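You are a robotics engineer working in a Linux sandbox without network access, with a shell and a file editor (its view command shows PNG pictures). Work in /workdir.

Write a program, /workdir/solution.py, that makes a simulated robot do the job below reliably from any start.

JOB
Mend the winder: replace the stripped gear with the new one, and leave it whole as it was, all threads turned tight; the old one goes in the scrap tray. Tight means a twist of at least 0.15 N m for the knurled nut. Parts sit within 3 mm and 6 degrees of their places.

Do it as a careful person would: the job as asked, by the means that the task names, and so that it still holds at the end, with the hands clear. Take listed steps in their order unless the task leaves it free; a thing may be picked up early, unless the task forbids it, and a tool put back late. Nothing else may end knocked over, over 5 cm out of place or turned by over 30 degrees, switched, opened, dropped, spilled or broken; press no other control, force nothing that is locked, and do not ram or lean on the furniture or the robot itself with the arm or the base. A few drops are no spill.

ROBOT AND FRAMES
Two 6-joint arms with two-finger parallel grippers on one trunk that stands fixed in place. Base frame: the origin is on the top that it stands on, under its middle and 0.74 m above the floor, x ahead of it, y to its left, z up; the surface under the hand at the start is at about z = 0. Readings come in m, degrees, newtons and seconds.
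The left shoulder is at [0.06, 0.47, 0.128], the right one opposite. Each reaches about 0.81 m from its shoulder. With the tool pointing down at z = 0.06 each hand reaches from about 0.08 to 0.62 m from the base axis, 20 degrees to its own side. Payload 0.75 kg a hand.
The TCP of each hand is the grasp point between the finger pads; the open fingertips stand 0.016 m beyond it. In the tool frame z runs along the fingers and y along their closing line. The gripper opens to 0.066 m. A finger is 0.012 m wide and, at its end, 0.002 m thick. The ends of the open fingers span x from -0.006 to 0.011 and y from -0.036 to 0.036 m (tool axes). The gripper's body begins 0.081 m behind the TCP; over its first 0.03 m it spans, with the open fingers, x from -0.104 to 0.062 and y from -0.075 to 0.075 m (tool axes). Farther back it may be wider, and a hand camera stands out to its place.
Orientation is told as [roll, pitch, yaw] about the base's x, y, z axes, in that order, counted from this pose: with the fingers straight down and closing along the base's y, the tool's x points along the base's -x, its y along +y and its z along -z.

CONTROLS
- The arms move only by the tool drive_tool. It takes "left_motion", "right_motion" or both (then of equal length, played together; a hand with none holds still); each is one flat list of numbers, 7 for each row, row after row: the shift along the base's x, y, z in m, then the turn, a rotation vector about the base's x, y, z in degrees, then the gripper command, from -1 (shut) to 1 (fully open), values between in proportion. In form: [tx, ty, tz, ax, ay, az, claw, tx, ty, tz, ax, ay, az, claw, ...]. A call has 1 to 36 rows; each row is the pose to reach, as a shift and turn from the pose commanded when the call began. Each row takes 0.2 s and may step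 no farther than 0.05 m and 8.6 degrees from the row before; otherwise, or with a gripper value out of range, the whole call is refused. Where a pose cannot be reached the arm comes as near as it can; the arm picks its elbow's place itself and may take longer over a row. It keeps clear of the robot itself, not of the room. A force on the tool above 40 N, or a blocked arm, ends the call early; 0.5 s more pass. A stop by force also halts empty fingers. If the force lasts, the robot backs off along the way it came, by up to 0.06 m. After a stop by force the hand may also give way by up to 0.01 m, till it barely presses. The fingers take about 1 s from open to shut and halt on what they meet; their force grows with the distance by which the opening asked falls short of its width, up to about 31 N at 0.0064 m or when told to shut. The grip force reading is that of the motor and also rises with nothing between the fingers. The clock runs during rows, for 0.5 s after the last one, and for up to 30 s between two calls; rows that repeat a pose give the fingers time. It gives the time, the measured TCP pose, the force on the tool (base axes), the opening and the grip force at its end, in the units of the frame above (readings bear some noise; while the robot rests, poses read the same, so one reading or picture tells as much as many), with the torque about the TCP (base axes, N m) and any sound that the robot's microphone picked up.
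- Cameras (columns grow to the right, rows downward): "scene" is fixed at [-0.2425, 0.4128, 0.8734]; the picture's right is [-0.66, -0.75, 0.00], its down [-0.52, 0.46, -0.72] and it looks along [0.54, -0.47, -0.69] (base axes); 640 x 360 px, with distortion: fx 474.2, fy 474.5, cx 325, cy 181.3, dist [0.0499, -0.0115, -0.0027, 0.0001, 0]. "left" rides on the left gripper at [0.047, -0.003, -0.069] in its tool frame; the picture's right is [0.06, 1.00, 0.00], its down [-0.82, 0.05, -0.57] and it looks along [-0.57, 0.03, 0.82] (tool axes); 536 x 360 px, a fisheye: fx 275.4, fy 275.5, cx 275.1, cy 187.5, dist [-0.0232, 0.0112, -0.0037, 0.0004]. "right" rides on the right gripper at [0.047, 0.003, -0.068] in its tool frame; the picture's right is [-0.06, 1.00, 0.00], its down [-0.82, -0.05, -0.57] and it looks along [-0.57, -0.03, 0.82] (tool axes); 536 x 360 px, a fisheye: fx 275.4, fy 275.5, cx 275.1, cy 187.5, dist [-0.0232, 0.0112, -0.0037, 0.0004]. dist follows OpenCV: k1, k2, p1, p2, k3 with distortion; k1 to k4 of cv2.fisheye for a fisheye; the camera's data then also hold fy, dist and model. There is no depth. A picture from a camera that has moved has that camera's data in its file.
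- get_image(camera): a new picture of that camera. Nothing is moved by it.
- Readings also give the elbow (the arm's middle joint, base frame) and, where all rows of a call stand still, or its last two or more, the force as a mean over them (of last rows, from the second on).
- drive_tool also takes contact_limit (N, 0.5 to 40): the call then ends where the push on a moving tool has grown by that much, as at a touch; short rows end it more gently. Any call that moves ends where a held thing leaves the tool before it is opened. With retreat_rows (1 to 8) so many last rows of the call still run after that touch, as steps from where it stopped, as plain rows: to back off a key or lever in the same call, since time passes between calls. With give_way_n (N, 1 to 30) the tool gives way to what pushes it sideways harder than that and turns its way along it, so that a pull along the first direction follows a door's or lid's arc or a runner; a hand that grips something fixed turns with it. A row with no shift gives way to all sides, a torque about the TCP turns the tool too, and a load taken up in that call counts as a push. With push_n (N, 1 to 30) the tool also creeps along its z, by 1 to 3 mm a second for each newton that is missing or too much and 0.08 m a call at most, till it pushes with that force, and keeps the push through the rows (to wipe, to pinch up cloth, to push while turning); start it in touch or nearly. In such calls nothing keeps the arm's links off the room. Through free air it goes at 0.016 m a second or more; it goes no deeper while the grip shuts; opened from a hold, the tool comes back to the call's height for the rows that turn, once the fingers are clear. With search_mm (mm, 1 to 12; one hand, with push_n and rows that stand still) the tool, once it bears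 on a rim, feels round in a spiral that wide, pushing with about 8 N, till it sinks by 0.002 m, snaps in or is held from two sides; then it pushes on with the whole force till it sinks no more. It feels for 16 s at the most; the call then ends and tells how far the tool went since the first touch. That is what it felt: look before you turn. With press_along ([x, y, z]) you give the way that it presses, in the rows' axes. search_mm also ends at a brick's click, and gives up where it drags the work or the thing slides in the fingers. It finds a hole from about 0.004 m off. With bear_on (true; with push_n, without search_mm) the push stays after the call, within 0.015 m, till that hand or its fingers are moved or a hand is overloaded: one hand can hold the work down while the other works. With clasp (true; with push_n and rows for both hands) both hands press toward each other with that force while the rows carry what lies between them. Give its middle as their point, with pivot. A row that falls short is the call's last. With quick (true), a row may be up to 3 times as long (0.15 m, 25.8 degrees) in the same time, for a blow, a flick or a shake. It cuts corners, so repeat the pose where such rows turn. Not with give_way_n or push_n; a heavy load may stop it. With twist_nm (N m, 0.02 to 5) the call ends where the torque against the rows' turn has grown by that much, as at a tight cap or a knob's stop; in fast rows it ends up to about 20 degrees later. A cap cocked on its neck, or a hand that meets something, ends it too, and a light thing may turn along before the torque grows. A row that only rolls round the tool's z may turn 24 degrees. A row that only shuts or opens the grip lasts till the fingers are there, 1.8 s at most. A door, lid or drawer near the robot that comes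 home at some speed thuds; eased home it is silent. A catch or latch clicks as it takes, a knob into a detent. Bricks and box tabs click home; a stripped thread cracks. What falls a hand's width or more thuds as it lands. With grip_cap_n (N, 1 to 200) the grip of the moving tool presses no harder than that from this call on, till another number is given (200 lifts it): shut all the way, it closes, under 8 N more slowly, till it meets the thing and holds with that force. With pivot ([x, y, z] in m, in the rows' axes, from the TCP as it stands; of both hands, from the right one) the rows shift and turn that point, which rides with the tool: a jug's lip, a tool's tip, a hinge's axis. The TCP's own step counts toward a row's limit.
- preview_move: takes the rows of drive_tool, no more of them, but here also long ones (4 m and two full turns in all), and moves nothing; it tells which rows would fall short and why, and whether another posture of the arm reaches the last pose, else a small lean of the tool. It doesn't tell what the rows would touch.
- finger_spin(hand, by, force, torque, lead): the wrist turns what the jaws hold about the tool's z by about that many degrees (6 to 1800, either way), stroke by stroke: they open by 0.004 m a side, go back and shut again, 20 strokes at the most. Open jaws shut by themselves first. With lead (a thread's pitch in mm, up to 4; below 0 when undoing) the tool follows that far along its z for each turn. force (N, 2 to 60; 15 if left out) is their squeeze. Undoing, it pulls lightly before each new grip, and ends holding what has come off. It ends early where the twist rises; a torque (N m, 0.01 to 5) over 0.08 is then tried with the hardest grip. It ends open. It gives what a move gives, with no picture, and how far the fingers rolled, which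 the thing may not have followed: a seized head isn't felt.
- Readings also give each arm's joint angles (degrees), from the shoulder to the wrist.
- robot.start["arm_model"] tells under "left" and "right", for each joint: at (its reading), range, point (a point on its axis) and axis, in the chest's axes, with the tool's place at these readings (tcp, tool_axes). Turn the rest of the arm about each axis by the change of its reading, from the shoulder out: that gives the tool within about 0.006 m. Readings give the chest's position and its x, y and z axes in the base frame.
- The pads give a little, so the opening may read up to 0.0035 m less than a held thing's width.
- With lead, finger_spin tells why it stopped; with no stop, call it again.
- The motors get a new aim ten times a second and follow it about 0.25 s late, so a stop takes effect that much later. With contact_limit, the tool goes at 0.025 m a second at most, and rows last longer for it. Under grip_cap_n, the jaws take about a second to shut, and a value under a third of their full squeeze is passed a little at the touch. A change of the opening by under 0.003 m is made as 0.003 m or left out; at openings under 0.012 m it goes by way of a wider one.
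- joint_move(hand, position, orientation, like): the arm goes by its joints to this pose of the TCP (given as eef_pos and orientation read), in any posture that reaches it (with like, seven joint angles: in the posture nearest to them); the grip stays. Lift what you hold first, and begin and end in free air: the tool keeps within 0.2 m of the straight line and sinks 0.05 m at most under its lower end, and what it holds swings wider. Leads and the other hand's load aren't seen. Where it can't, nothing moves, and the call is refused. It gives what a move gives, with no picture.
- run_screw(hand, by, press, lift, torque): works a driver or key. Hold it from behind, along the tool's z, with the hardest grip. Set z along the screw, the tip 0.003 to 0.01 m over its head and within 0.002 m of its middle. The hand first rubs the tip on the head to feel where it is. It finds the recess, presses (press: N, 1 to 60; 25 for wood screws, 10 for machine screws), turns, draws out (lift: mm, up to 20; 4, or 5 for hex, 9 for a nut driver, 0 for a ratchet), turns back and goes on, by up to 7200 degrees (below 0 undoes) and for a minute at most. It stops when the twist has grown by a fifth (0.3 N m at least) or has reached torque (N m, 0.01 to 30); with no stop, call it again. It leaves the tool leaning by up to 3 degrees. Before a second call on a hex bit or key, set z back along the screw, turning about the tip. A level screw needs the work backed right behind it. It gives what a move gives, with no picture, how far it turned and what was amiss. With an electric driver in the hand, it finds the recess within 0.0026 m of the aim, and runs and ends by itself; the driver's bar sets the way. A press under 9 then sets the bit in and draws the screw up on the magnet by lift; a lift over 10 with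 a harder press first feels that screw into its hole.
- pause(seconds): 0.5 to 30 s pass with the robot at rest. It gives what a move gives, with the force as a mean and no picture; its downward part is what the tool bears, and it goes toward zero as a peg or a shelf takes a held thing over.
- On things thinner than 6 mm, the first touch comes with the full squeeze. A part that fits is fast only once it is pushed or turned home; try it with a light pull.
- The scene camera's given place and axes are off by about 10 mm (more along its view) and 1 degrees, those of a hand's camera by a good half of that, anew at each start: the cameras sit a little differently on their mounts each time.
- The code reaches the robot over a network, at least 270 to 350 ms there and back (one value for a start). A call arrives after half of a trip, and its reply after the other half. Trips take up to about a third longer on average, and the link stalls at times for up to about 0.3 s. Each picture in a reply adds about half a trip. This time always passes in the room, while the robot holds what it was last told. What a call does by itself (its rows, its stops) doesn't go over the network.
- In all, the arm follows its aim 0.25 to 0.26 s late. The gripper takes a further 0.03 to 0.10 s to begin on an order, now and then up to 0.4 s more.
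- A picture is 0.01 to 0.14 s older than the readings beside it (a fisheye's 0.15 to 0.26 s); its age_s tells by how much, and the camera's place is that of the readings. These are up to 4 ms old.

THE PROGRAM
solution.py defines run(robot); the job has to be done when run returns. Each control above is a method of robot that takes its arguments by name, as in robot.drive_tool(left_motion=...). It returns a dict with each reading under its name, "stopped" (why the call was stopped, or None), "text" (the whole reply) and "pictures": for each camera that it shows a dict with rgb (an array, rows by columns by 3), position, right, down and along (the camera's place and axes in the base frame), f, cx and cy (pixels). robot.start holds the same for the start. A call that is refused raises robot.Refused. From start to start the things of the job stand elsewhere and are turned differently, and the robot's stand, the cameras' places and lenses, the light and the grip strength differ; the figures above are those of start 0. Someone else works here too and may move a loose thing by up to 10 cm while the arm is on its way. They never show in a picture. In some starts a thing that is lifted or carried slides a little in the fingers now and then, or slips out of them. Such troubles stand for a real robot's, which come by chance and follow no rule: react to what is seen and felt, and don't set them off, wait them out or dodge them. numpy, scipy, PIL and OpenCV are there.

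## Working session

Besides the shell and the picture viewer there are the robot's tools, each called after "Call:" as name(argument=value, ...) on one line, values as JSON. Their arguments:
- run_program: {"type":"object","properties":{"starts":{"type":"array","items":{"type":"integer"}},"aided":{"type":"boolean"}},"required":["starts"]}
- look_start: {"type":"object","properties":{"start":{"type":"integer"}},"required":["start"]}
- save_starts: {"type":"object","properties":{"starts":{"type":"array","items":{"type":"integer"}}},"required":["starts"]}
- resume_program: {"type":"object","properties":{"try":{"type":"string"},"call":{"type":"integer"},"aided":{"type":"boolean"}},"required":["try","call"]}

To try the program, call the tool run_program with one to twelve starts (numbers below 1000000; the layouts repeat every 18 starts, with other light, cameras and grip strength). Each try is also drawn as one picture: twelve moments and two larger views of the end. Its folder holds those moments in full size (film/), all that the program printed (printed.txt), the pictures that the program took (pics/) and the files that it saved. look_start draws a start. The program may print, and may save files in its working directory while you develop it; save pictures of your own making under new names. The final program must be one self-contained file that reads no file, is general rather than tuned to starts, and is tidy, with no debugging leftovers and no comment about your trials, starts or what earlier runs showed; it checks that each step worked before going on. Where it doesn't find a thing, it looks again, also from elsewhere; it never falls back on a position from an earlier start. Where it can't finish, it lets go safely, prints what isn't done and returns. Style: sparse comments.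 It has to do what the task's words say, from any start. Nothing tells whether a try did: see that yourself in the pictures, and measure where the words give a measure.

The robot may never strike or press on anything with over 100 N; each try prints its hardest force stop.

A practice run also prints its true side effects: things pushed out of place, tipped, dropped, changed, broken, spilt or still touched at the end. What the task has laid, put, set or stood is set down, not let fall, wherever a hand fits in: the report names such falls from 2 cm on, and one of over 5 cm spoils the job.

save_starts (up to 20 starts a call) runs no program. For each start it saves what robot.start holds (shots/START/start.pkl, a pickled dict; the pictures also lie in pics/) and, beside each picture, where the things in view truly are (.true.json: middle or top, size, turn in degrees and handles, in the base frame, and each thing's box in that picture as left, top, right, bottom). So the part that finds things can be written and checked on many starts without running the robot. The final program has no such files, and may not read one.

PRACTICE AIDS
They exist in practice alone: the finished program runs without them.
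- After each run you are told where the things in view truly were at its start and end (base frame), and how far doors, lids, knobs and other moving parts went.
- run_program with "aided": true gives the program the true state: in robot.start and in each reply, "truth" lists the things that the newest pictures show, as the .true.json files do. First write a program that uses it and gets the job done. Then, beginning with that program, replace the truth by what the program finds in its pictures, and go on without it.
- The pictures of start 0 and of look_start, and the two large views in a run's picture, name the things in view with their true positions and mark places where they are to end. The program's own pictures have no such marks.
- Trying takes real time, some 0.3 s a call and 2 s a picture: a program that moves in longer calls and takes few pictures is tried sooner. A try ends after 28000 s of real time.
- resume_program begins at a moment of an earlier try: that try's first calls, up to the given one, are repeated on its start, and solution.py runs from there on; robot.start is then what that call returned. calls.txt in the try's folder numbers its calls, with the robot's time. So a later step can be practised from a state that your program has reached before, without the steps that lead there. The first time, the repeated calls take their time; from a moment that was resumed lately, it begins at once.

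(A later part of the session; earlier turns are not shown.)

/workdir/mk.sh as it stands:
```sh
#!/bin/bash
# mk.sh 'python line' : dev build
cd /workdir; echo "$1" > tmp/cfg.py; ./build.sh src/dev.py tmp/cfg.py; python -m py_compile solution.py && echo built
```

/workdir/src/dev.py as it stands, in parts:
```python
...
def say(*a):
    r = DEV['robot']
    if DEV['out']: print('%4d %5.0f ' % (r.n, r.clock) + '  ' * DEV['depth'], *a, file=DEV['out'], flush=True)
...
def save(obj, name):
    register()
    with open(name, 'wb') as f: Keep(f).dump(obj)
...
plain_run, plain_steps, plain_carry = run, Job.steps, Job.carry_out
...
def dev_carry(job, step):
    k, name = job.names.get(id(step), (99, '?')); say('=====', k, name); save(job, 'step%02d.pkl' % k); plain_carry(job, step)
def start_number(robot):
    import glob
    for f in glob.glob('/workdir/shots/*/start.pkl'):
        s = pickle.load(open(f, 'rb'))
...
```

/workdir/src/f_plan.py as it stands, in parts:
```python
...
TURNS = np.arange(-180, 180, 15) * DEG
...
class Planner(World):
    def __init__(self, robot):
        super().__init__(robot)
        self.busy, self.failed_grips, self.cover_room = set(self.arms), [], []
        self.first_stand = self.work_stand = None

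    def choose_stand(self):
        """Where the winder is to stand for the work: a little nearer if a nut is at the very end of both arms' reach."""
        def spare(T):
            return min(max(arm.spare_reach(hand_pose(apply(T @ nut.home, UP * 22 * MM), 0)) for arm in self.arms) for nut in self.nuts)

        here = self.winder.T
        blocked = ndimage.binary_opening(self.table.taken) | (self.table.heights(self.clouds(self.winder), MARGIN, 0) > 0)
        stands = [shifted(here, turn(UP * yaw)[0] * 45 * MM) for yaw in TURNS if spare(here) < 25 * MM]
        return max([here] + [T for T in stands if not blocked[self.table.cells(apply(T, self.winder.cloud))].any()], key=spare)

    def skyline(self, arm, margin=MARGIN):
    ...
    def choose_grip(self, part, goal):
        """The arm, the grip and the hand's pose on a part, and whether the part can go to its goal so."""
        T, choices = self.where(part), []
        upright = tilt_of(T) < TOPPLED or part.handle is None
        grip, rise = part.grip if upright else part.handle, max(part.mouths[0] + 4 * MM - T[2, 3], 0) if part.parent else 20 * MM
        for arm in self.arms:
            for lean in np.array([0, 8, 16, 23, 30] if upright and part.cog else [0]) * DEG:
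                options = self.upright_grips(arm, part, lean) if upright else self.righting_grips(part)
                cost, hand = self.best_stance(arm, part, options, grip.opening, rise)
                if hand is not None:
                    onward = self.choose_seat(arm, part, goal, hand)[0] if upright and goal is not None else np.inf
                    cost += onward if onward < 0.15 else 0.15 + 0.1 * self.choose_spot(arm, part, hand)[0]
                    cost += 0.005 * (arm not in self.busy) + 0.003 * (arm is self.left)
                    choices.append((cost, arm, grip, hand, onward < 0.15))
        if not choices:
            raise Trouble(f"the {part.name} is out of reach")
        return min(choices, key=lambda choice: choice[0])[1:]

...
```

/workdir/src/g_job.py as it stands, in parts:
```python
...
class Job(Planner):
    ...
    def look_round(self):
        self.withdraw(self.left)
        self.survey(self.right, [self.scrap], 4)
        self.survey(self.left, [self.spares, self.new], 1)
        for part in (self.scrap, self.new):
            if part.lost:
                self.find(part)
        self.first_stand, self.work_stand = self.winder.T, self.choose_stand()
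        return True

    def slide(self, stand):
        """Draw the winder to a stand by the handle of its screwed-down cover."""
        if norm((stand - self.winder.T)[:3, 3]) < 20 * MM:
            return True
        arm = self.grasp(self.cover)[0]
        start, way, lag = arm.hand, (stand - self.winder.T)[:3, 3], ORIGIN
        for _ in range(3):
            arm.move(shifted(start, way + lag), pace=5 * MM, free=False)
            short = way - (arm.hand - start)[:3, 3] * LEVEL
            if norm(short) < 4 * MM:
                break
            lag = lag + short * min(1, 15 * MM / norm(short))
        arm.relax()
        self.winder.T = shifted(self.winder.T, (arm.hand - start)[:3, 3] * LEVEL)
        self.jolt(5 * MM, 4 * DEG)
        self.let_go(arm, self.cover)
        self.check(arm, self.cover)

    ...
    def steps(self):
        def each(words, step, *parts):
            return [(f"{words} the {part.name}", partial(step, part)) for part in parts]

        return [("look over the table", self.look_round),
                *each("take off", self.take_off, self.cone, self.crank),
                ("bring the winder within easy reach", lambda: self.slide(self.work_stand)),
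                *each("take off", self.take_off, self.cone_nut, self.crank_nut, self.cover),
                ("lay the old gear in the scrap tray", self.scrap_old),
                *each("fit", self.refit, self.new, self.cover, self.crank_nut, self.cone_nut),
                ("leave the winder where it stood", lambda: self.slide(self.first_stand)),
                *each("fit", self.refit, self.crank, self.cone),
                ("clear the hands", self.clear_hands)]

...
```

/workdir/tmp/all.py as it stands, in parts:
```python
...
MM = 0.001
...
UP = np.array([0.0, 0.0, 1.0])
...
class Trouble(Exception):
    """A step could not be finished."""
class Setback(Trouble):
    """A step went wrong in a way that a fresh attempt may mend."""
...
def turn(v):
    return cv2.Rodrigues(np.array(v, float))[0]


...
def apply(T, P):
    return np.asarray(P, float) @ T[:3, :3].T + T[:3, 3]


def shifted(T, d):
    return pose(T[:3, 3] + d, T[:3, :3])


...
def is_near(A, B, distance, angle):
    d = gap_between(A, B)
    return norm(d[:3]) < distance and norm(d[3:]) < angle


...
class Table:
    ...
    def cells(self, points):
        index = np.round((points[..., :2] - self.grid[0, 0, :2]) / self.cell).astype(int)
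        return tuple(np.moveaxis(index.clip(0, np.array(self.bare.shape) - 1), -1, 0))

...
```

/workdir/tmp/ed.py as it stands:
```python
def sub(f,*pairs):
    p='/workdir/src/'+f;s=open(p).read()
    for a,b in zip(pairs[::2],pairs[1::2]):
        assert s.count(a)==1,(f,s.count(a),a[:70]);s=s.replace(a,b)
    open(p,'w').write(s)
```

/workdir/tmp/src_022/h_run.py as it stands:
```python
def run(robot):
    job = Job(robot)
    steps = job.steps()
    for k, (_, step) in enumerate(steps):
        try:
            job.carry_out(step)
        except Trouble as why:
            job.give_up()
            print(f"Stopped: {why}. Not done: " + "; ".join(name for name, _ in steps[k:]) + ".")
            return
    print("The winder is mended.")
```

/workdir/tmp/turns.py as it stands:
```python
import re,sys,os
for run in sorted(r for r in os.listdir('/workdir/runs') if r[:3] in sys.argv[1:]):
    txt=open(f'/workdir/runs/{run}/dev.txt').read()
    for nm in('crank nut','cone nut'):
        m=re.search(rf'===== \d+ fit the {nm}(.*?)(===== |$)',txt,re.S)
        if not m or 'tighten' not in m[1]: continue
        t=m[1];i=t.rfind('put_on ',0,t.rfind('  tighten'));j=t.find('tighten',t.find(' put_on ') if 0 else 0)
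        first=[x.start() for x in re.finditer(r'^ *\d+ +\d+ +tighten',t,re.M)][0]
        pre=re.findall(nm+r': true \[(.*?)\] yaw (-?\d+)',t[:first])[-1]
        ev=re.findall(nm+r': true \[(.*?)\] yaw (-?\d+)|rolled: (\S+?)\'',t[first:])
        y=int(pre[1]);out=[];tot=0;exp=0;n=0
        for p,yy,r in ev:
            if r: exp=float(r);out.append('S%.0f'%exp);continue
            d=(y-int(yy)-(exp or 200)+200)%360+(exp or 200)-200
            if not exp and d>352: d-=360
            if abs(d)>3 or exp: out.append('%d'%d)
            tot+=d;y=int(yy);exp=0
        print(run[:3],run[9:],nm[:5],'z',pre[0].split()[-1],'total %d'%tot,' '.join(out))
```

```bash
cd /workdir; export PYTHONPATH=$PYTHONPATH:tmp; python - <<'E'
from ed import sub
sub('f_plan.py', '''    def choose_stand(self):
        """Where the winder is to stand for the work: a little nearer if a nut is at the very end of both arms' reach."""
''', '''    def choose_stands(self):
        """The winder belongs where it is now; for the nuts it is to stand nearer if one is at the end of both arms' reach."""
''', '''        here = self.winder.T
        blocked''', '''        self.own_stand = self.work_stand = self.winder.T
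        blocked''', '''        stands = [shifted(here, turn(UP * yaw)[0] * 45 * MM) for yaw in TURNS if spare(here) < 25 * MM]
        return max([here] + [T for T in stands if not blocked[self.table.cells(apply(T, self.winder.cloud))].any()], key=spare)
''', '''        for distance, wanted in ((45 * MM, 25 * MM), (90 * MM, 10 * MM)):
            if spare(self.work_stand) < wanted:
                stands = [shifted(self.own_stand, turn(UP * yaw)[0] * distance) for yaw in TURNS]
                stands = [T for T in stands if not blocked[self.table.cells(apply(T, self.winder.cloud))].any()]
                self.work_stand = max([self.work_stand, *stands], key=spare)

    def search_winder(self, arm, view, span):
        """If someone has set the winder elsewhere, that is its place from now on."""
        before, found = self.winder.T, super().search_winder(arm, view, span)
        if found and self.own_stand is not None and not is_near(before, self.winder.T, 25 * MM, np.pi):
            self.choose_stands()
        return found
''', 'self.first_stand = self.work_stand = None', 'self.own_stand = self.work_stand = None',
'raise Trouble(f"the {part.name} is out of reach")', 'raise Setback(f"the {part.name} is out of reach")')
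sub('g_job.py', '        self.first_stand, self.work_stand = self.winder.T, self.choose_stand()\n', '        self.choose_stands()\n',
'"""Draw the winder to a stand by the handle of its screwed-down cover."""', '"""Draw the winder to a stand by the handle of its cover."""',
'''        return [("look over the table", self.look_round),
                *each("take off", self.take_off, self.cone, self.crank),
                ("bring the winder within easy reach", lambda: self.slide(self.work_stand)),
                *each("take off", self.take_off, self.cone_nut, self.crank_nut, self.cover),
                ("lay the old gear in the scrap tray", self.scrap_old),
                *each("fit", self.refit, self.new, self.cover, self.crank_nut, self.cone_nut),
                ("leave the winder where it stood", lambda: self.slide(self.first_stand)),
''', '''        return [("look over the table", self.look_round),
                *each("take off", self.take_off, self.cone, self.crank, self.cone_nut, self.crank_nut, self.cover),
                ("lay the old gear in the scrap tray", self.scrap_old),
                *each("fit", self.refit, self.new, self.cover, self.crank_nut, self.cone_nut),
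                ("leave the winder where it stood", lambda: self.slide(self.own_stand)),
''', '''            return [(f"{words} the {part.name}", partial(step, part)) for part in parts]
''', '''            return [(f"{words} the {part.name}", partial(within_reach, step, part)) for part in parts]

        def within_reach(step, part):
            return (part not in self.nuts or self.slide(self.work_stand)) and step(part)
''')
sub('h_run.py', 'except Trouble as why:', 'except (Trouble, ArithmeticError, LookupError, ValueError) as why:')
sub('dev.py', "k, name = job.names.get(id(step), (99, '?')); say('=====', k, name); save(job, 'step%02d.pkl' % k); plain_carry(job, step)",
"""k, name = job.names.get(id(step), (99, '?')); say('=====', k, name); save(job, 'step%02d.pkl' % k)
    try: plain_carry(job, step)
    except Trouble: raise
    except Exception: say(traceback.format_exc()); raise""")
E
grep -n "first_stand\|choose_stand" tmp/*.py src/*.py | cut -c1-160; sh tmp/mockall.sh 2>&1 | cut -c1-100 | head -30; cp -r src tmp/src_028
```

```text
tmp/all.py:1292:        self.first_stand = self.work_stand = None
tmp/all.py:1294:    def choose_stand(self):
tmp/all.py:1788:        self.first_stand, self.work_stand = self.winder.T, self.choose_stand()
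tmp/all.py:1842:                ("leave the winder where it stood", lambda: self.slide(self.first_stand)),
tmp/mock.py:68:        JOB[:]=[ld(f,robot)];j=JOB[0];j.cover_room=[];j.first_stand,j.work_stand=j.winder.T,j.choose_stand();return JOB[0]
tmp/t.py:5:    w=load(f,None);T=w.choose_stand()
src/f_plan.py:23:    def choose_stands(self):
src/f_plan.py:40:            self.choose_stands()
src/g_job.py:368:        self.choose_stands()
built
AttributeError: 'Job' object has no attribute 'choose_stand'. Did you mean: 'choose_stands'?  1 sim 
AttributeError: 'Job' object has no attribute 'choose_stand'. Did you mean: 'choose_stands'?  0 sim 
AttributeError: 'Job' object has no attribute 'choose_stand'. Did you mean: 'choose_stands'?  12 sim
AttributeError: 'Job' object has no attribute 'choose_stand'. Did you mean: 'choose_stands'?  13 sim
AttributeError: 'Job' object has no attribute 'choose_stand'. Did you mean: 'choose_stands'?  15 sim
AttributeError: 'Job' object has no attribute 'choose_stand'. Did you mean: 'choose_stands'?  16 sim
AttributeError: 'Job' object has no attribute 'choose_stand'. Did you mean: 'choose_stands'?  17 sim
AttributeError: 'Job' object has no attribute 'choose_stand'. Did you mean: 'choose_stands'?  3 sim 
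AttributeError: 'Job' object has no attribute 'choose_stand'. Did you mean: 'choose_stands'?  4 sim 
AttributeError: 'Job' object has no attribute 'choose_stand'. Did you mean: 'choose_stands'?  5 sim 
AttributeError: 'Job' object has no attribute 'choose_stand'. Did you mean: 'choose_stands'?  7 sim 
AttributeError: 'Job' object has no attribute 'choose_stand'. Did you mean: 'choose_stands'?  9 sim 
0:    0     0  END cpu 0
1:    0     0  END cpu 0
12:    0     0  END cpu 0
13:    0     0  END cpu 0
15:    0     0  END cpu 0
16:    0     0  END cpu 0
17:    0     0  END cpu 0
3:    0     0  END cpu 0
4:    0     0  END cpu 0
5:    0     0  END cpu 0
7:    0     0  END cpu 0
9:    0     0  END cpu 0
```

```bash
cd /workdir; export PYTHONPATH=$PYTHONPATH:tmp; python - <<'E'
from ed import sub
sub('f_plan.py', '''    def choose_stands(self):
        """The winder belongs where it is now; for the nuts it is to stand nearer if one is at the end of both arms' reach."""
''', '''    def choose_stand(self):
        """Where the winder is to stand for the nuts: a little nearer if one is at the very end of both arms' reach."""
''', 'self.own_stand = self.work_stand = self.winder.T', 'best = self.winder.T',
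'if spare(self.work_stand) < wanted', 'if spare(best) < wanted', 'shifted(self.own_stand, turn', 'shifted(self.winder.T, turn',
'''                stands = [T for T in stands if not blocked[self.table.cells(apply(T, self.winder.cloud))].any()]
                self.work_stand = max([self.work_stand, *stands], key=spare)
''', '''                best = max([best] + [T for T in stands if not blocked[self.table.cells(apply(T, self.winder.cloud))].any()], key=spare)
        return best
''', '''        if found and self.own_stand is not None and not is_near(before, self.winder.T, 25 * MM, np.pi):
            self.choose_stands()
''', '''        if found and self.own_stand is not None and not is_near(before, self.winder.T, 28 * MM, np.pi):
            self.own_stand, self.work_stand = shifted(self.own_stand, (self.winder.T - before)[:3, 3]), self.choose_stand()
''')
sub('g_job.py', '        self.choose_stands()\n', '        self.own_stand, self.work_stand = self.winder.T, self.choose_stand()\n')
E
sed -i 's/j.first_stand,/j.own_stand,/' tmp/mock.py; sh tmp/mockall.sh 2>&1 | cut -c1-100 | head -30; rm -r tmp/src_028; cp -r src tmp/src_028
```

```text
built
The winder is mended. 1 sim time 640 
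The winder is mended. 0 sim time 676 
The winder is mended. 12 sim time 621 
The winder is mended. 13 sim time 612 
The winder is mended. 15 sim time 620 
The winder is mended. 16 sim time 636 
The winder is mended. 17 sim time 676 
The winder is mended. 3 sim time 621 
The winder is mended. 4 sim time 628 
The winder is mended. 5 sim time 643 
The winder is mended. 9 sim time 639 
The winder is mended. 7 sim time 691 
0: r-,r-,r-,l-,r-,r,l16,r,l,r,r,r, 317   676  END cpu 8
1: r-,r-,r-,l-,r-,r,l,r,l,r,r,r, 312   640  END cpu 7
12: r-,r-,r-,r-,r-,r,r23,r,r,r,r,r, 303   621  END cpu 7
13: r-,r-,r-,r-,r-,r,r3,r,r,r,r,r, 302   612  END cpu 8
15: r-,r-,r-,r-,r-,r,l8,r,r,r,r,r, 305   620  END cpu 8
16: r-,r-,r-,r-,r-,r,l,r,r,r,r,r, 308   636  END cpu 8
17: r-,l-,r-,l-,r-,r,l8,r,l,r,l,r, 318   676  END cpu 8
3: r-,r-,r-,r-,r-,r,l23,r,r,r,r,r, 306   621  END cpu 8
4: r-,r-,r-,r-,r-,r,l16,r,r,r,r,r, 306   628  END cpu 7
5: r-,r-,r-,r-,r-,r,l8,r,r,r,r,r, 309   643  END cpu 8
7: r-,r-,r-,r-,l-,r-,r,l8,r,l,r,r-,r,r, 336   691  END cpu 9
9: r-,r-,r-,l-,l-,r,l,l,l,r,r,r, 308   639  END cpu 8
```

```bash
cd /workdir; ./mk.sh pass; du -sh runs; df -h . | tail -1
```

```text
built
6.4G	runs
/dev/vda        252G  8.0G   74G  10% /
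```

Call:
run_program(starts=[30,79,90,91,92,94,95,96,98,99,101,103], aided=true)

```text
start 30: the program ran to its end; ended at 964 s after 375 calls; force stops 0; side effects: none; picture: runs/028_start30/film.png
truly, at the start (base frame, m): yarn winder middle [0.311, -0.085, 0.058], turned -148.0 degrees; crank gear middle [0.358, -0.056, 0.048], turned -148.0 degrees; new gear middle [0.271, 0.175, 0.017], turned -91.0 degrees; gear cover middle [0.324, -0.077, 0.055], turned -148.0 degrees; knurled nut middle [0.418, -0.057, 0.056], turned -148.0 degrees; knurled nut middle [0.229, -0.097, 0.056], turned -148.0 degrees; winder crank middle [0.377, -0.044, 0.089], turned -148.0 degrees; winding cone middle [0.277, -0.106, 0.103], turned -148.0 degrees; scrap tray inside top [0.268, -0.301, 0.004], turned -95.0 degrees; scrap tray middle [0.268, -0.301, 0.018], turned -95.0 degrees; winder leaflet middle [0.585, 0.183, 0.133], turned -93.0 degrees; yellow plug middle [0.222, -0.553, 0.006], turned -130.0 degrees; teal t-shirt middle [0.619, -0.313, 0.03], its own corners (two of the hem, then the upper outer ends) [[0.627, -0.351, 0.004], [0.572, -0.338, 0.001], [0.615, -0.25, 0.001], [0.685, -0.375, 0.001]], the middle of its top edge [0.661, -0.315, 0.003], 20% lying open; yellow plug lead middle [0.354, -0.567, 0.002]; yellow plug middle [0.222, -0.581, 0.006], turned 109.0 degrees; blue spares tray middle [0.271, 0.175, 0.007], turned -91.0 degrees
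truly, at the end (base frame, m): yarn winder middle [0.311, -0.096, 0.058], turned -150.0 degrees; crank gear middle [0.359, -0.068, 0.048], turned -150.0 degrees; new gear middle [0.308, -0.097, 0.031], turned -133.0 degrees; gear cover middle [0.325, -0.088, 0.055], turned -150.0 degrees; knurled nut middle [0.418, -0.072, 0.056], turned -1.0 degrees; knurled nut middle [0.227, -0.106, 0.056], turned 151.0 degrees; winder crank middle [0.378, -0.057, 0.089], turned -150.0 degrees; winding cone middle [0.276, -0.117, 0.103], turned 164.0 degrees; stripped gear middle [0.268, -0.302, 0.017], turned -162.0 degrees; scrap tray inside top [0.268, -0.301, 0.004], turned -95.0 degrees; yellow plug middle [0.222, -0.553, 0.006], turned -130.0 degrees; yellow plug lead middle [0.354, -0.567, 0.002]; scrap tray middle [0.268, -0.301, 0.018], turned -95.0 degrees; yellow plug middle [0.222, -0.581, 0.006], turned 109.0 degrees; white plug middle [0.222, -0.601, 0.006], turned 129.0 degrees; white plug lead middle [0.354, -0.615, 0.002]
The winder is mended.

start 79: the program ran to its end; ended at 942 s after 422 calls; force stops 0; side effects: none; picture: runs/028_start79/film.png
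truly, at the start (base frame, m): yarn winder middle [0.351, -0.094, 0.058], turned -112.0 degrees; crank gear middle [0.372, -0.043, 0.048], turned -112.0 degrees; new gear middle [0.282, 0.178, 0.017], turned -94.0 degrees; gear cover middle [0.357, -0.08, 0.055], turned -112.0 degrees; knurled nut middle [0.422, -0.009, 0.056], turned -112.0 degrees; knurled nut middle [0.291, -0.152, 0.056], turned -112.0 degrees; winder crank middle [0.381, -0.022, 0.089], turned -112.0 degrees; winding cone middle [0.336, -0.131, 0.103], turned -112.0 degrees; scrap tray inside top [0.285, -0.334, 0.004], turned -75.0 degrees; scrap tray middle [0.285, -0.334, 0.018], turned -75.0 degrees; winder leaflet middle [0.564, 0.285, 0.133], turned -86.0 degrees; yellow plug middle [0.222, -0.553, 0.006], turned -130.0 degrees; blue spares tray middle [0.282, 0.178, 0.007], turned -94.0 degrees; yellow plug middle [0.222, -0.581, 0.006], turned 109.0 degrees; yellow plug lead middle [0.354, -0.567, 0.002]; white plug middle [0.222, -0.601, 0.006], turned 129.0 degrees
truly, at the end (base frame, m): yarn winder middle [0.334, -0.074, 0.058], turned -107.0 degrees; crank gear middle [0.351, -0.022, 0.048], turned -107.0 degrees; spindle gear middle [0.323, -0.114, 0.044], turned -106.0 degrees; gear cover middle [0.339, -0.06, 0.055], turned -106.0 degrees; knurled nut middle [0.396, 0.017, 0.056], turned 170.0 degrees; knurled nut middle [0.281, -0.139, 0.056], turned -35.0 degrees; winder crank middle [0.357, 0.0, 0.089], turned -107.0 degrees; winding cone middle [0.323, -0.114, 0.103], turned -105.0 degrees; stripped gear middle [0.284, -0.334, 0.017], turned -131.0 degrees; scrap tray inside top [0.285, -0.334, 0.004], turned -75.0 degrees; scrap tray middle [0.285, -0.334, 0.018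], turned -75.0 degrees; yellow plug middle [0.222, -0.553, 0.006], turned -130.0 degrees; yellow plug lead middle [0.354, -0.567, 0.002]; yellow plug middle [0.222, -0.581, 0.006], turned 109.0 degrees; white plug middle [0.222, -0.601, 0.006], turned 129.0 degrees; white plug lead middle [0.354, -0.615, 0.002]
The winder is mended.

start 90: the program ran to its end; ended at 829 s after 371 calls; force stops 0; side effects: none; picture: runs/028_start90/film.png
truly, at the start (base frame, m): yarn winder middle [0.251, -0.088, 0.058], turned -58.0 degrees; crank gear middle [0.222, -0.042, 0.048], turned -58.0 degrees; new gear middle [0.31, 0.138, 0.017], turned -93.0 degrees; gear cover middle [0.243, -0.076, 0.055], turned -58.0 degrees; knurled nut middle [0.224, 0.018, 0.056], turned -58.0 degrees; knurled nut middle [0.263, -0.171, 0.056], turned -58.0 degrees; winder crank middle [0.21, -0.022, 0.089], turned -58.0 degrees; winding cone middle [0.273, -0.123, 0.103], turned -58.0 degrees; scrap tray inside top [0.279, -0.348, 0.004], turned -71.0 degrees; scrap tray middle [0.279, -0.348, 0.018], turned -71.0 degrees; yellow plug lead middle [0.354, -0.567, 0.002]; yellow plug middle [0.222, -0.553, 0.006], turned -130.0 degrees; winder leaflet middle [0.557, 0.187, 0.133], turned -84.0 degrees; teal t-shirt middle [0.619, -0.313, 0.03], its own corners (two of the hem, then the upper outer ends) [[0.627, -0.351, 0.004], [0.572, -0.338, 0.001], [0.615, -0.25, 0.001], [0.685, -0.375, 0.001]], the middle of its top edge [0.661, -0.315, 0.003], 20% lying open; yellow plug middle [0.222, -0.581, 0.006], turned 109.0 degrees; white plug lead middle [0.354, -0.615, 0.002]
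truly, at the end (base frame, m): yarn winder middle [0.25, -0.084, 0.058], turned -58.0 degrees; crank gear middle [0.22, -0.038, 0.048], turned -58.0 degrees; spindle gear middle [0.271, -0.119, 0.044], turned -57.0 degrees; gear cover middle [0.241, -0.071, 0.055], turned -58.0 degrees; knurled nut middle [0.222, 0.022, 0.056], turned -119.0 degrees; knurled nut middle [0.263, -0.167, 0.056], turned -172.0 degrees; winder crank middle [0.208, -0.019, 0.089], turned -58.0 degrees; winding cone middle [0.271, -0.119, 0.103], turned -72.0 degrees; stripped gear middle [0.278, -0.349, 0.017], turned -147.0 degrees; scrap tray inside top [0.279, -0.348, 0.004], turned -71.0 degrees; scrap tray middle [0.279, -0.348, 0.018], turned -71.0 degrees; yellow plug middle [0.222, -0.553, 0.006], turned -130.0 degrees; yellow plug lead middle [0.354, -0.567, 0.002]; yellow plug middle [0.222, -0.581, 0.006], turned 109.0 degrees; white plug middle [0.222, -0.601, 0.006], turned 129.0 degrees; white plug lead middle [0.354, -0.615, 0.002]
The winder is mended.

start 91: the program ran to its end; ended at 824 s after 357 calls; force stops 0; side effects: none; picture: runs/028_start91/film.png
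truly, at the start (base frame, m): yarn winder middle [0.241, -0.017, 0.058], turned -87.0 degrees; crank gear middle [0.238, 0.038, 0.048], turned -87.0 degrees; new gear middle [0.269, 0.234, 0.017], turned -120.0 degrees; gear cover middle [0.241, -0.002, 0.055], turned -87.0 degrees; knurled nut middle [0.269, 0.09, 0.056], turned -87.0 degrees; knurled nut middle [0.213, -0.095, 0.056], turned -87.0 degrees; winder crank middle [0.237, 0.061, 0.089], turned -87.0 degrees; winding cone middle [0.244, -0.058, 0.103], turned -87.0 degrees; scrap tray inside top [0.26, -0.335, 0.004], turned -109.0 degrees; scrap tray middle [0.26, -0.335, 0.018], turned -109.0 degrees; winder leaflet middle [0.589, 0.272, 0.133], turned -83.0 degrees; teal t-shirt middle [0.619, -0.263, 0.03], its own corners (two of the hem, then the upper outer ends) [[0.627, -0.301, 0.004], [0.572, -0.288, 0.001], [0.615, -0.2, 0.001], [0.685, -0.325, 0.001]], the middle of its top edge [0.661, -0.265, 0.003], 20% lying open; blue spares tray middle [0.269, 0.234, 0.007], turned -120.0 degrees; yellow plug lead middle [0.354, -0.517, 0.002]; yellow plug middle [0.222, -0.503, 0.006], turned -130.0 degrees; yellow plug middle [0.222, -0.531, 0.006], turned 109.0 degrees
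truly, at the end (base frame, m): yarn winder middle [0.239, -0.013, 0.058], turned -85.0 degrees; spindle gear middle [0.242, -0.055, 0.044], turned -84.0 degrees; gear cover middle [0.237, 0.001, 0.055], turned -85.0 degrees; knurled nut middle [0.263, 0.094, 0.056], turned -148.0 degrees; knurled nut middle [0.212, -0.093, 0.056], turned -91.0 degrees; winder crank middle [0.233, 0.064, 0.089], turned -86.0 degrees; winding cone middle [0.242, -0.055, 0.103], turned -85.0 degrees; stripped gear middle [0.257, -0.342, 0.017], turned -146.0 degrees; scrap tray inside top [0.26, -0.335, 0.004], turned -109.0 degrees; yellow plug middle [0.222, -0.503, 0.006], turned -130.0 degrees; yellow plug lead middle [0.354, -0.517, 0.002]; scrap tray middle [0.26, -0.335, 0.018], turned -109.0 degrees; yellow plug middle [0.222, -0.531, 0.006], turned 109.0 degrees; white plug middle [0.222, -0.551, 0.006], turned 129.0 degrees; white plug lead middle [0.354, -0.565, 0.002]; white plug middle [0.222, -0.579, 0.006], turned 104.0 degrees
The winder is mended.

start 92: the program ran to its end; ended at 812 s after 347 calls; force stops 0; side effects: none; picture: runs/028_start92/film.png
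truly, at the start (base frame, m): yarn winder middle [0.25, -0.076, 0.058], turned -61.0 degrees; crank gear middle [0.223, -0.028, 0.048], turned -61.0 degrees; new gear middle [0.269, 0.159, 0.017], turned -89.0 degrees; gear cover middle [0.243, -0.063, 0.055], turned -61.0 degrees; knurled nut middle [0.228, 0.031, 0.056], turned -61.0 degrees; knurled nut middle [0.259, -0.16, 0.056], turned -61.0 degrees; winder crank middle [0.213, -0.009, 0.089], turned -61.0 degrees; winding cone middle [0.27, -0.112, 0.103], turned -61.0 degrees; scrap tray inside top [0.277, -0.337, 0.004], turned -102.0 degrees; scrap tray middle [0.277, -0.337, 0.018], turned -102.0 degrees; yellow plug middle [0.222, -0.553, 0.006], turned -130.0 degrees; yellow plug lead middle [0.354, -0.567, 0.002]; yellow plug middle [0.222, -0.581, 0.006], turned 109.0 degrees; white plug middle [0.222, -0.601, 0.006], turned 129.0 degrees; white plug lead middle [0.354, -0.615, 0.002]; yellow plug middle [0.494, -0.553, 0.006], turned -130.0 degrees
truly, at the end (base frame, m): yarn winder middle [0.247, -0.076, 0.058], turned -62.0 degrees; crank gear middle [0.221, -0.027, 0.048], turned -62.0 degrees; spindle gear middle [0.266, -0.112, 0.044], turned -61.0 degrees; gear cover middle [0.24, -0.063, 0.055], turned -62.0 degrees; knurled nut middle [0.227, 0.032, 0.056], turned -116.0 degrees; knurled nut middle [0.254, -0.159, 0.056], turned 68.0 degrees; winder crank middle [0.211, -0.007, 0.089], turned -62.0 degrees; winding cone middle [0.266, -0.112, 0.103], turned -75.0 degrees; stripped gear middle [0.278, -0.336, 0.017], turned -164.0 degrees; scrap tray inside top [0.277, -0.337, 0.004], turned -102.0 degrees; scrap tray middle [0.277, -0.337, 0.018], turned -102.0 degrees; yellow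 plug middle [0.222, -0.553, 0.006], turned -130.0 degrees; yellow plug lead middle [0.354, -0.567, 0.002]; yellow plug middle [0.222, -0.581, 0.006], turned 109.0 degrees; white plug middle [0.222, -0.601, 0.006], turned 129.0 degrees; white plug lead middle [0.354, -0.615, 0.002]
The winder is mended.

start 94: the program ran to its end; ended at 974 s after 413 calls; force stops 0; side effects: none; picture: runs/028_start94/film.png
truly, at the start (base frame, m): yarn winder middle [0.253, -0.11, 0.058], turned -120.0 degrees; crank gear middle [0.281, -0.063, 0.048], turned -120.0 degrees; new gear middle [0.268, 0.206, 0.017], turned -65.0 degrees; gear cover middle [0.26, -0.098, 0.055], turned -120.0 degrees; knurled nut middle [0.334, -0.037, 0.056], turned -120.0 degrees; knurled nut middle [0.185, -0.16, 0.056], turned -120.0 degrees; winder crank middle [0.292, -0.044, 0.089], turned -120.0 degrees; winding cone middle [0.232, -0.146, 0.103], turned -120.0 degrees; scrap tray inside top [0.291, -0.38, 0.004], turned -128.0 degrees; scrap tray middle [0.291, -0.38, 0.018], turned -128.0 degrees; yellow plug lead middle [0.354, -0.567, 0.002]; yellow plug middle [0.222, -0.553, 0.006], turned -130.0 degrees; white plug lead middle [0.354, -0.615, 0.002]; yellow plug middle [0.222, -0.581, 0.006], turned 109.0 degrees; white plug middle [0.222, -0.601, 0.006], turned 129.0 degrees; yellow plug middle [0.494, -0.553, 0.006], turned -130.0 degrees
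truly, at the end (base frame, m): yarn winder middle [0.253, -0.112, 0.058], turned -121.0 degrees; crank gear middle [0.281, -0.064, 0.048], turned -121.0 degrees; spindle gear middle [0.232, -0.147, 0.044], turned -121.0 degrees; new gear middle [0.251, -0.115, 0.031], turned -120.0 degrees; gear cover middle [0.261, -0.1, 0.055], turned -121.0 degrees; knurled nut middle [0.335, -0.038, 0.056], turned -21.0 degrees; knurled nut middle [0.185, -0.161, 0.056], turned -148.0 degrees; winder crank middle [0.293, -0.045, 0.089], turned -121.0 degrees; winding cone middle [0.232, -0.147, 0.103], turned -166.0 degrees; stripped gear middle [0.291, -0.381, 0.017], turned -165.0 degrees; scrap tray inside top [0.291, -0.38, 0.004], turned -128.0 degrees; scrap tray middle [0.291, -0.38, 0.018], turned -128.0 degrees; yellow plug middle [0.222, -0.553, 0.006], turned -130.0 degrees; yellow plug lead middle [0.354, -0.567, 0.002]; yellow plug middle [0.222, -0.581, 0.006], turned 109.0 degrees; white plug middle [0.222, -0.601, 0.006], turned 129.0 degrees
Setback: the crank nut does not run down.
The winder is mended.

start 95: the program ran to its end; ended at 904 s after 377 calls; force stops 0; side effects: none; picture: runs/028_start95/film.png
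truly, at the start (base frame, m): yarn winder middle [0.194, -0.085, 0.058], turned -125.0 degrees; crank gear middle [0.226, -0.04, 0.048], turned -125.0 degrees; new gear middle [0.31, 0.157, 0.017], turned -119.0 degrees; gear cover middle [0.203, -0.073, 0.055], turned -125.0 degrees; knurled nut middle [0.282, -0.018, 0.056], turned -125.0 degrees; knurled nut middle [0.123, -0.129, 0.056], turned -125.0 degrees; winder crank middle [0.239, -0.022, 0.089], turned -125.0 degrees; winding cone middle [0.17, -0.119, 0.103], turned -125.0 degrees; scrap tray inside top [0.276, -0.349, 0.004], turned -73.0 degrees; scrap tray middle [0.276, -0.349, 0.018], turned -73.0 degrees; yellow plug middle [0.222, -0.553, 0.006], turned -130.0 degrees; yellow plug middle [0.222, -0.581, 0.006], turned 109.0 degrees; yellow plug lead middle [0.354, -0.567, 0.002]; white plug middle [0.222, -0.601, 0.006], turned 129.0 degrees; white plug lead middle [0.354, -0.615, 0.002]; white plug middle [0.222, -0.629, 0.006], turned 104.0 degrees
truly, at the end (base frame, m): yarn winder middle [0.194, -0.099, 0.058], turned -127.0 degrees; crank gear middle [0.227, -0.055, 0.048], turned -126.0 degrees; spindle gear middle [0.17, -0.132, 0.044], turned -127.0 degrees; new gear middle [0.192, -0.102, 0.031], turned -159.0 degrees; gear cover middle [0.203, -0.087, 0.055], turned -127.0 degrees; knurled nut middle [0.283, -0.035, 0.056], turned -29.0 degrees; knurled nut middle [0.122, -0.142, 0.056], turned -88.0 degrees; winder crank middle [0.24, -0.037, 0.089], turned -126.0 degrees; winding cone middle [0.17, -0.132, 0.103], turned -78.0 degrees; stripped gear middle [0.274, -0.351, 0.017], turned -148.0 degrees; scrap tray inside top [0.276, -0.349, 0.004], turned -73.0 degrees; scrap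 tray middle [0.276, -0.349, 0.018], turned -73.0 degrees; yellow plug middle [0.222, -0.553, 0.006], turned -130.0 degrees; yellow plug lead middle [0.354, -0.567, 0.002]; yellow plug middle [0.222, -0.581, 0.006], turned 109.0 degrees; white plug middle [0.222, -0.601, 0.006], turned 129.0 degrees
The winder is mended.

start 96: the program ran to its end; ended at 869 s after 377 calls; force stops 0; side effects: none; picture: runs/028_start96/film.png
truly, at the start (base frame, m): yarn winder middle [0.31, -0.09, 0.058], turned -90.0 degrees; crank gear middle [0.31, -0.035, 0.048], turned -90.0 degrees; new gear middle [0.264, 0.181, 0.017], turned -65.0 degrees; gear cover middle [0.31, -0.075, 0.055], turned -90.0 degrees; knurled nut middle [0.344, 0.015, 0.056], turned -90.0 degrees; knurled nut middle [0.277, -0.167, 0.056], turned -90.0 degrees; winder crank middle [0.311, -0.013, 0.089], turned -90.0 degrees; winding cone middle [0.31, -0.131, 0.103], turned -90.0 degrees; scrap tray inside top [0.28, -0.382, 0.004], turned -89.0 degrees; scrap tray middle [0.28, -0.382, 0.018], turned -89.0 degrees; yellow plug middle [0.222, -0.553, 0.006], turned -130.0 degrees; yellow plug lead middle [0.354, -0.567, 0.002]; yellow plug middle [0.222, -0.581, 0.006], turned 109.0 degrees; white plug middle [0.222, -0.601, 0.006], turned 129.0 degrees; winder leaflet middle [0.612, 0.161, 0.133], turned -90.0 degrees; teal t-shirt middle [0.619, -0.312, 0.03], its own corners (two of the hem, then the upper outer ends) [[0.627, -0.351, 0.004], [0.572, -0.338, 0.001], [0.615, -0.25, 0.001], [0.685, -0.375, 0.001]], the middle of its top edge [0.661, -0.315, 0.003], 20% lying open
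truly, at the end (base frame, m): yarn winder middle [0.286, -0.101, 0.058], turned -90.0 degrees; crank gear middle [0.286, -0.045, 0.048], turned -90.0 degrees; gear cover middle [0.286, -0.085, 0.055], turned -90.0 degrees; knurled nut middle [0.319, 0.005, 0.056], turned -166.0 degrees; knurled nut middle [0.254, -0.178, 0.056], turned 96.0 degrees; winder crank middle [0.286, -0.023, 0.089], turned -89.0 degrees; winding cone middle [0.287, -0.141, 0.103], turned -44.0 degrees; stripped gear middle [0.279, -0.383, 0.017], turned -163.0 degrees; scrap tray inside top [0.28, -0.382, 0.004], turned -89.0 degrees; scrap tray middle [0.28, -0.382, 0.018], turned -89.0 degrees; yellow plug middle [0.222, -0.553, 0.006], turned -130.0 degrees; yellow plug lead middle [0.354, -0.567, 0.002]; yellow plug middle [0.222, -0.581, 0.006], turned 109.0 degrees; white plug middle [0.222, -0.601, 0.006], turned 129.0 degrees; white plug lead middle [0.354, -0.615, 0.002]; white plug middle [0.222, -0.629, 0.006], turned 104.0 degrees
The winder is mended.

start 98: the program ran to its end; ended at 851 s after 362 calls; force stops 0; side effects: none; picture: runs/028_start98/film.png
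truly, at the start (base frame, m): yarn winder middle [0.16, -0.075, 0.058], turned -76.0 degrees; crank gear middle [0.147, -0.022, 0.048], turned -76.0 degrees; new gear middle [0.243, 0.162, 0.017], turned -102.0 degrees; gear cover middle [0.156, -0.061, 0.055], turned -76.0 degrees; knurled nut middle [0.167, 0.035, 0.056], turned -76.0 degrees; knurled nut middle [0.146, -0.158, 0.056], turned -76.0 degrees; winder crank middle [0.141, 0.0, 0.089], turned -76.0 degrees; winding cone middle [0.169, -0.115, 0.103], turned -76.0 degrees; scrap tray inside top [0.243, -0.338, 0.004], turned -95.0 degrees; scrap tray middle [0.243, -0.338, 0.018], turned -95.0 degrees; yellow plug lead middle [0.304, -0.567, 0.002]; yellow plug middle [0.444, -0.553, 0.006], turned -130.0 degrees; yellow plug middle [0.172, -0.553, 0.006], turned -130.0 degrees; white plug lead middle [0.304, -0.615, 0.002]; yellow plug middle [0.444, -0.581, 0.006], turned 109.0 degrees; yellow plug middle [0.172, -0.581, 0.006], turned 109.0 degrees
truly, at the end (base frame, m): yarn winder middle [0.161, -0.072, 0.058], turned -76.0 degrees; crank gear middle [0.148, -0.018, 0.048], turned -76.0 degrees; spindle gear middle [0.171, -0.112, 0.044], turned -76.0 degrees; new gear middle [0.161, -0.075, 0.031], turned -142.0 degrees; gear cover middle [0.157, -0.058, 0.055], turned -76.0 degrees; knurled nut middle [0.168, 0.038, 0.056], turned -121.0 degrees; knurled nut middle [0.147, -0.154, 0.056], turned -102.0 degrees; winder crank middle [0.143, 0.004, 0.089], turned -76.0 degrees; winding cone middle [0.171, -0.112, 0.103], turned -45.0 degrees; stripped gear middle [0.242, -0.338, 0.017], turned -131.0 degrees; scrap tray inside top [0.243, -0.338, 0.004], turned -95.0 degrees; scrap tray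 middle [0.243, -0.338, 0.018], turned -95.0 degrees; yellow plug lead middle [0.304, -0.567, 0.002]; yellow plug middle [0.172, -0.553, 0.006], turned -130.0 degrees; yellow plug middle [0.444, -0.553, 0.006], turned -130.0 degrees; white plug lead middle [0.304, -0.615, 0.002]
The winder is mended.

start 99: the program ran to its end; ended at 837 s after 358 calls; force stops 0; side effects: none; picture: runs/028_start99/film.png
truly, at the start (base frame, m): yarn winder middle [0.166, 0.007, 0.058], turned -87.0 degrees; crank gear middle [0.163, 0.062, 0.048], turned -87.0 degrees; new gear middle [0.293, 0.239, 0.017], turned -102.0 degrees; gear cover middle [0.165, 0.022, 0.055], turned -87.0 degrees; knurled nut middle [0.193, 0.114, 0.056], turned -87.0 degrees; knurled nut middle [0.137, -0.072, 0.056], turned -87.0 degrees; winder crank middle [0.162, 0.084, 0.089], turned -87.0 degrees; winding cone middle [0.168, -0.034, 0.103], turned -87.0 degrees; scrap tray inside top [0.282, -0.25, 0.004], turned -112.0 degrees; scrap tray middle [0.282, -0.25, 0.018], turned -112.0 degrees; blue spares tray middle [0.293, 0.239, 0.007], turned -102.0 degrees; yellow plug lead middle [0.354, -0.467, 0.002]; yellow plug middle [0.222, -0.453, 0.006], turned -130.0 degrees; yellow plug middle [0.222, -0.481, 0.006], turned 109.0 degrees; yellow plug middle [0.494, -0.453, 0.006], turned -130.0 degrees; white plug lead middle [0.354, -0.515, 0.002]
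truly, at the end (base frame, m): yarn winder middle [0.165, 0.007, 0.058], turned -86.0 degrees; crank gear middle [0.162, 0.062, 0.048], turned -86.0 degrees; spindle gear middle [0.168, -0.034, 0.044], turned -86.0 degrees; gear cover middle [0.165, 0.022, 0.055], turned -86.0 degrees; knurled nut middle [0.192, 0.114, 0.056], turned 5.0 degrees; knurled nut middle [0.137, -0.072, 0.056], turned -20.0 degrees; winder crank middle [0.161, 0.085, 0.089], turned -87.0 degrees; winding cone middle [0.168, -0.034, 0.103], turned -86.0 degrees; stripped gear middle [0.281, -0.251, 0.017], turned -131.0 degrees; scrap tray inside top [0.282, -0.25, 0.004], turned -112.0 degrees; yellow plug lead middle [0.354, -0.467, 0.002]; yellow plug middle [0.222, -0.453, 0.006], turned -130.0 degrees; yellow plug middle [0.222, -0.481, 0.006], turned 109.0 degrees; white plug lead middle [0.354, -0.515, 0.002]; white plug middle [0.222, -0.501, 0.006], turned 129.0 degrees; white plug middle [0.222, -0.529, 0.006], turned 104.0 degrees
The winder is mended.

start 101: the program ran to its end; ended at 851 s after 366 calls; force stops 0; side effects: none; picture: runs/028_start101/film.png
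truly, at the start (base frame, m): yarn winder middle [0.288, -0.068, 0.058], turned -95.0 degrees; crank gear middle [0.293, -0.013, 0.048], turned -95.0 degrees; new gear middle [0.266, 0.226, 0.017], turned -99.0 degrees; gear cover middle [0.29, -0.053, 0.055], turned -95.0 degrees; knurled nut middle [0.33, 0.034, 0.056], turned -95.0 degrees; knurled nut middle [0.249, -0.142, 0.056], turned -95.0 degrees; winder crank middle [0.295, 0.01, 0.089], turned -95.0 degrees; winding cone middle [0.285, -0.108, 0.103], turned -95.0 degrees; scrap tray inside top [0.278, -0.308, 0.004], turned -95.0 degrees; scrap tray middle [0.278, -0.308, 0.018], turned -95.0 degrees; yellow plug middle [0.222, -0.503, 0.006], turned -130.0 degrees; yellow plug lead middle [0.354, -0.517, 0.002]; blue spares tray middle [0.266, 0.226, 0.007], turned -99.0 degrees; yellow plug middle [0.222, -0.531, 0.006], turned 109.0 degrees; white plug middle [0.222, -0.551, 0.006], turned 129.0 degrees; white plug lead middle [0.354, -0.565, 0.002]
truly, at the end (base frame, m): yarn winder middle [0.286, -0.072, 0.058], turned -93.0 degrees; crank gear middle [0.289, -0.018, 0.048], turned -93.0 degrees; gear cover middle [0.287, -0.058, 0.055], turned -93.0 degrees; knurled nut middle [0.325, 0.031, 0.056], turned -146.0 degrees; knurled nut middle [0.249, -0.148, 0.056], turned -115.0 degrees; winder crank middle [0.29, 0.005, 0.089], turned -93.0 degrees; winding cone middle [0.284, -0.114, 0.103], turned -77.0 degrees; stripped gear middle [0.276, -0.308, 0.017], turned -147.0 degrees; scrap tray inside top [0.278, -0.307, 0.004], turned -95.0 degrees; yellow plug middle [0.222, -0.503, 0.006], turned -130.0 degrees; yellow plug lead middle [0.354, -0.517, 0.002]; yellow plug middle [0.222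, -0.531, 0.006], turned 109.0 degrees; white plug middle [0.222, -0.551, 0.006], turned 129.0 degrees; scrap tray middle [0.278, -0.307, 0.018], turned -95.0 degrees; white plug lead middle [0.354, -0.565, 0.002]; white plug middle [0.222, -0.579, 0.006], turned 104.0 degrees
The winder is mended.

start 103: the program ran to its end; ended at 870 s after 375 calls; force stops 0; side effects: none; picture: runs/028_start103/film.png
truly, at the start (base frame, m): yarn winder middle [0.141, -0.078, 0.058], turned -96.0 degrees; crank gear middle [0.147, -0.023, 0.048], turned -96.0 degrees; new gear middle [0.296, 0.159, 0.017], turned -68.0 degrees; gear cover middle [0.142, -0.063, 0.055], turned -96.0 degrees; knurled nut middle [0.184, 0.024, 0.056], turned -96.0 degrees; knurled nut middle [0.1, -0.151, 0.056], turned -96.0 degrees; winder crank middle [0.149, -0.001, 0.089], turned -96.0 degrees; winding cone middle [0.137, -0.118, 0.103], turned -96.0 degrees; scrap tray inside top [0.272, -0.341, 0.004], turned -91.0 degrees; scrap tray middle [0.272, -0.341, 0.018], turned -91.0 degrees; yellow plug lead middle [0.354, -0.567, 0.002]; yellow plug middle [0.494, -0.553, 0.006], turned -130.0 degrees; yellow plug middle [0.494, -0.581, 0.006], turned 109.0 degrees; white plug lead middle [0.354, -0.615, 0.002]; yellow plug middle [0.222, -0.553, 0.006], turned -130.0 degrees; teal t-shirt middle [0.619, -0.313, 0.03], its own corners (two of the hem, then the upper outer ends) [[0.627, -0.351, 0.004], [0.572, -0.338, 0.001], [0.615, -0.25, 0.001], [0.685, -0.375, 0.001]], the middle of its top edge [0.661, -0.315, 0.003], 20% lying open
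truly, at the end (base frame, m): yarn winder middle [0.141, -0.083, 0.058], turned -97.0 degrees; crank gear middle [0.147, -0.028, 0.048], turned -95.0 degrees; new gear middle [0.14, -0.086, 0.031], turned -180.0 degrees; gear cover middle [0.142, -0.067, 0.055], turned -97.0 degrees; knurled nut middle [0.186, 0.018, 0.056], turned -23.0 degrees; knurled nut middle [0.099, -0.155, 0.056], turned 80.0 degrees; winder crank middle [0.15, -0.005, 0.089], turned -97.0 degrees; winding cone middle [0.136, -0.123, 0.103], turned -49.0 degrees; stripped gear middle [0.272, -0.341, 0.017], turned -148.0 degrees; scrap tray inside top [0.272, -0.341, 0.004], turned -91.0 degrees; scrap tray middle [0.272, -0.341, 0.018], turned -91.0 degrees; yellow plug middle [0.222, -0.553, 0.006], turned -130.0 degrees; yellow plug lead middle [0.354, -0.567, 0.002]; yellow plug middle [0.222, -0.581, 0.006], turned 109.0 degrees; white plug middle [0.222, -0.601, 0.006], turned 129.0 degrees; white plug lead middle [0.354, -0.615, 0.002]
The winder is mended.
```

```bash
cd /workdir && ls && ls runs | tail -20 && wc -l src/*.py && cat build.sh
```

```text
__pycache__
build.sh
mk.sh
pics
runs
shots
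solution.py
src
start0
tmp
022_start87
022_start88
022_start89
023_start74
024_start89
025_start85
026_start85
027_start115
028_start101
028_start103
028_start30
028_start79
028_start90
028_start91
028_start92
028_start94
028_start95
028_start96
028_start98
028_start99
   249 src/a_geom.py
   362 src/b_vision.py
    93 src/c_model.py
   265 src/d_arm.py
   169 src/dev.py
   302 src/e_world.py
   159 src/f_plan.py
   474 src/g_job.py
    13 src/h_run.py
  2086 total
#!/bin/bash
# build.sh extra-files... : joins the sources into solution.py
cd /workdir; cat src/[a-z]_*.py "$@" > solution.py
```

```bash
cd /workdir && export PYTHONPATH=$PYTHONPATH:tmp && python tmp/turns.py 028 2>&1 | head -40 | cut -c1-220
```

```text
028 101 crank z 62. total 2179 319 319 314 321 319 319 S372 268 S24 0
028 101 cone  z 62. total 2202 318 320 319 318 320 319 S365 288
028 103 crank z 62. total 2180 317 319 321 314 322 319 S261 268
028 103 cone  z 62. total 2195 321 317 319 320 313 321 S336 284
028 30 crank z 62. total 2559 313 321 318 318 320 314 S338 292 S208 362 S37 1
028 30 cone  z 62. total 2181 318 319 322 318 320 321 S462 263
028 79 crank z 62. total 2181 320 320 315 321 318 318 S383 269 S21 0
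028 79 cone  z 62. total 2179 317 319 319 319 321 319 S316 265
028 90 crank z 62. total 2196 315 320 319 319 319 317 S316 287
028 90 cone  z 62. total 2189 313 321 322 317 320 321 S356 275
028 91 crank z 62. total 2180 318 322 319 319 321 318 S274 263
028 91 cone  z 62. total 2177 319 319 320 319 319 320 S388 261
028 92 crank z 62. total 2184 319 318 320 319 316 320 S310 272
028 92 cone  z 62. total 2194 318 319 320 318 320 320 S336 279
028 94 crank z 62. total 4904 322 320 314 323 319 316 S336 285 55 42 46 41 44 41 46 41 150 317 321 316 320 320 315 S269 289
028 94 cone  z 62. total 2192 320 320 318 320 320 318 S393 276
028 95 crank z 62. total 2181 318 321 317 321 319 314 S362 268 S51 3
028 95 cone  z 62. total 2178 324 318 319 321 319 316 S438 260 S8 1
028 96 crank z 62. total 2183 319 317 319 319 319 319 S315 272
028 96 cone  z 62. total 2179 322 319 318 320 318 319 S356 263
028 98 crank z 62. total 2183 322 319 316 319 319 320 S348 268
028 98 cone  z 62. total 2191 321 320 317 319 319 319 S387 275 S25 1
028 99 crank z 62. total 2182 320 317 321 319 316 321 S269 268
028 99 cone  z 62. total 2195 319 320 317 322 319 315 S316 283
```

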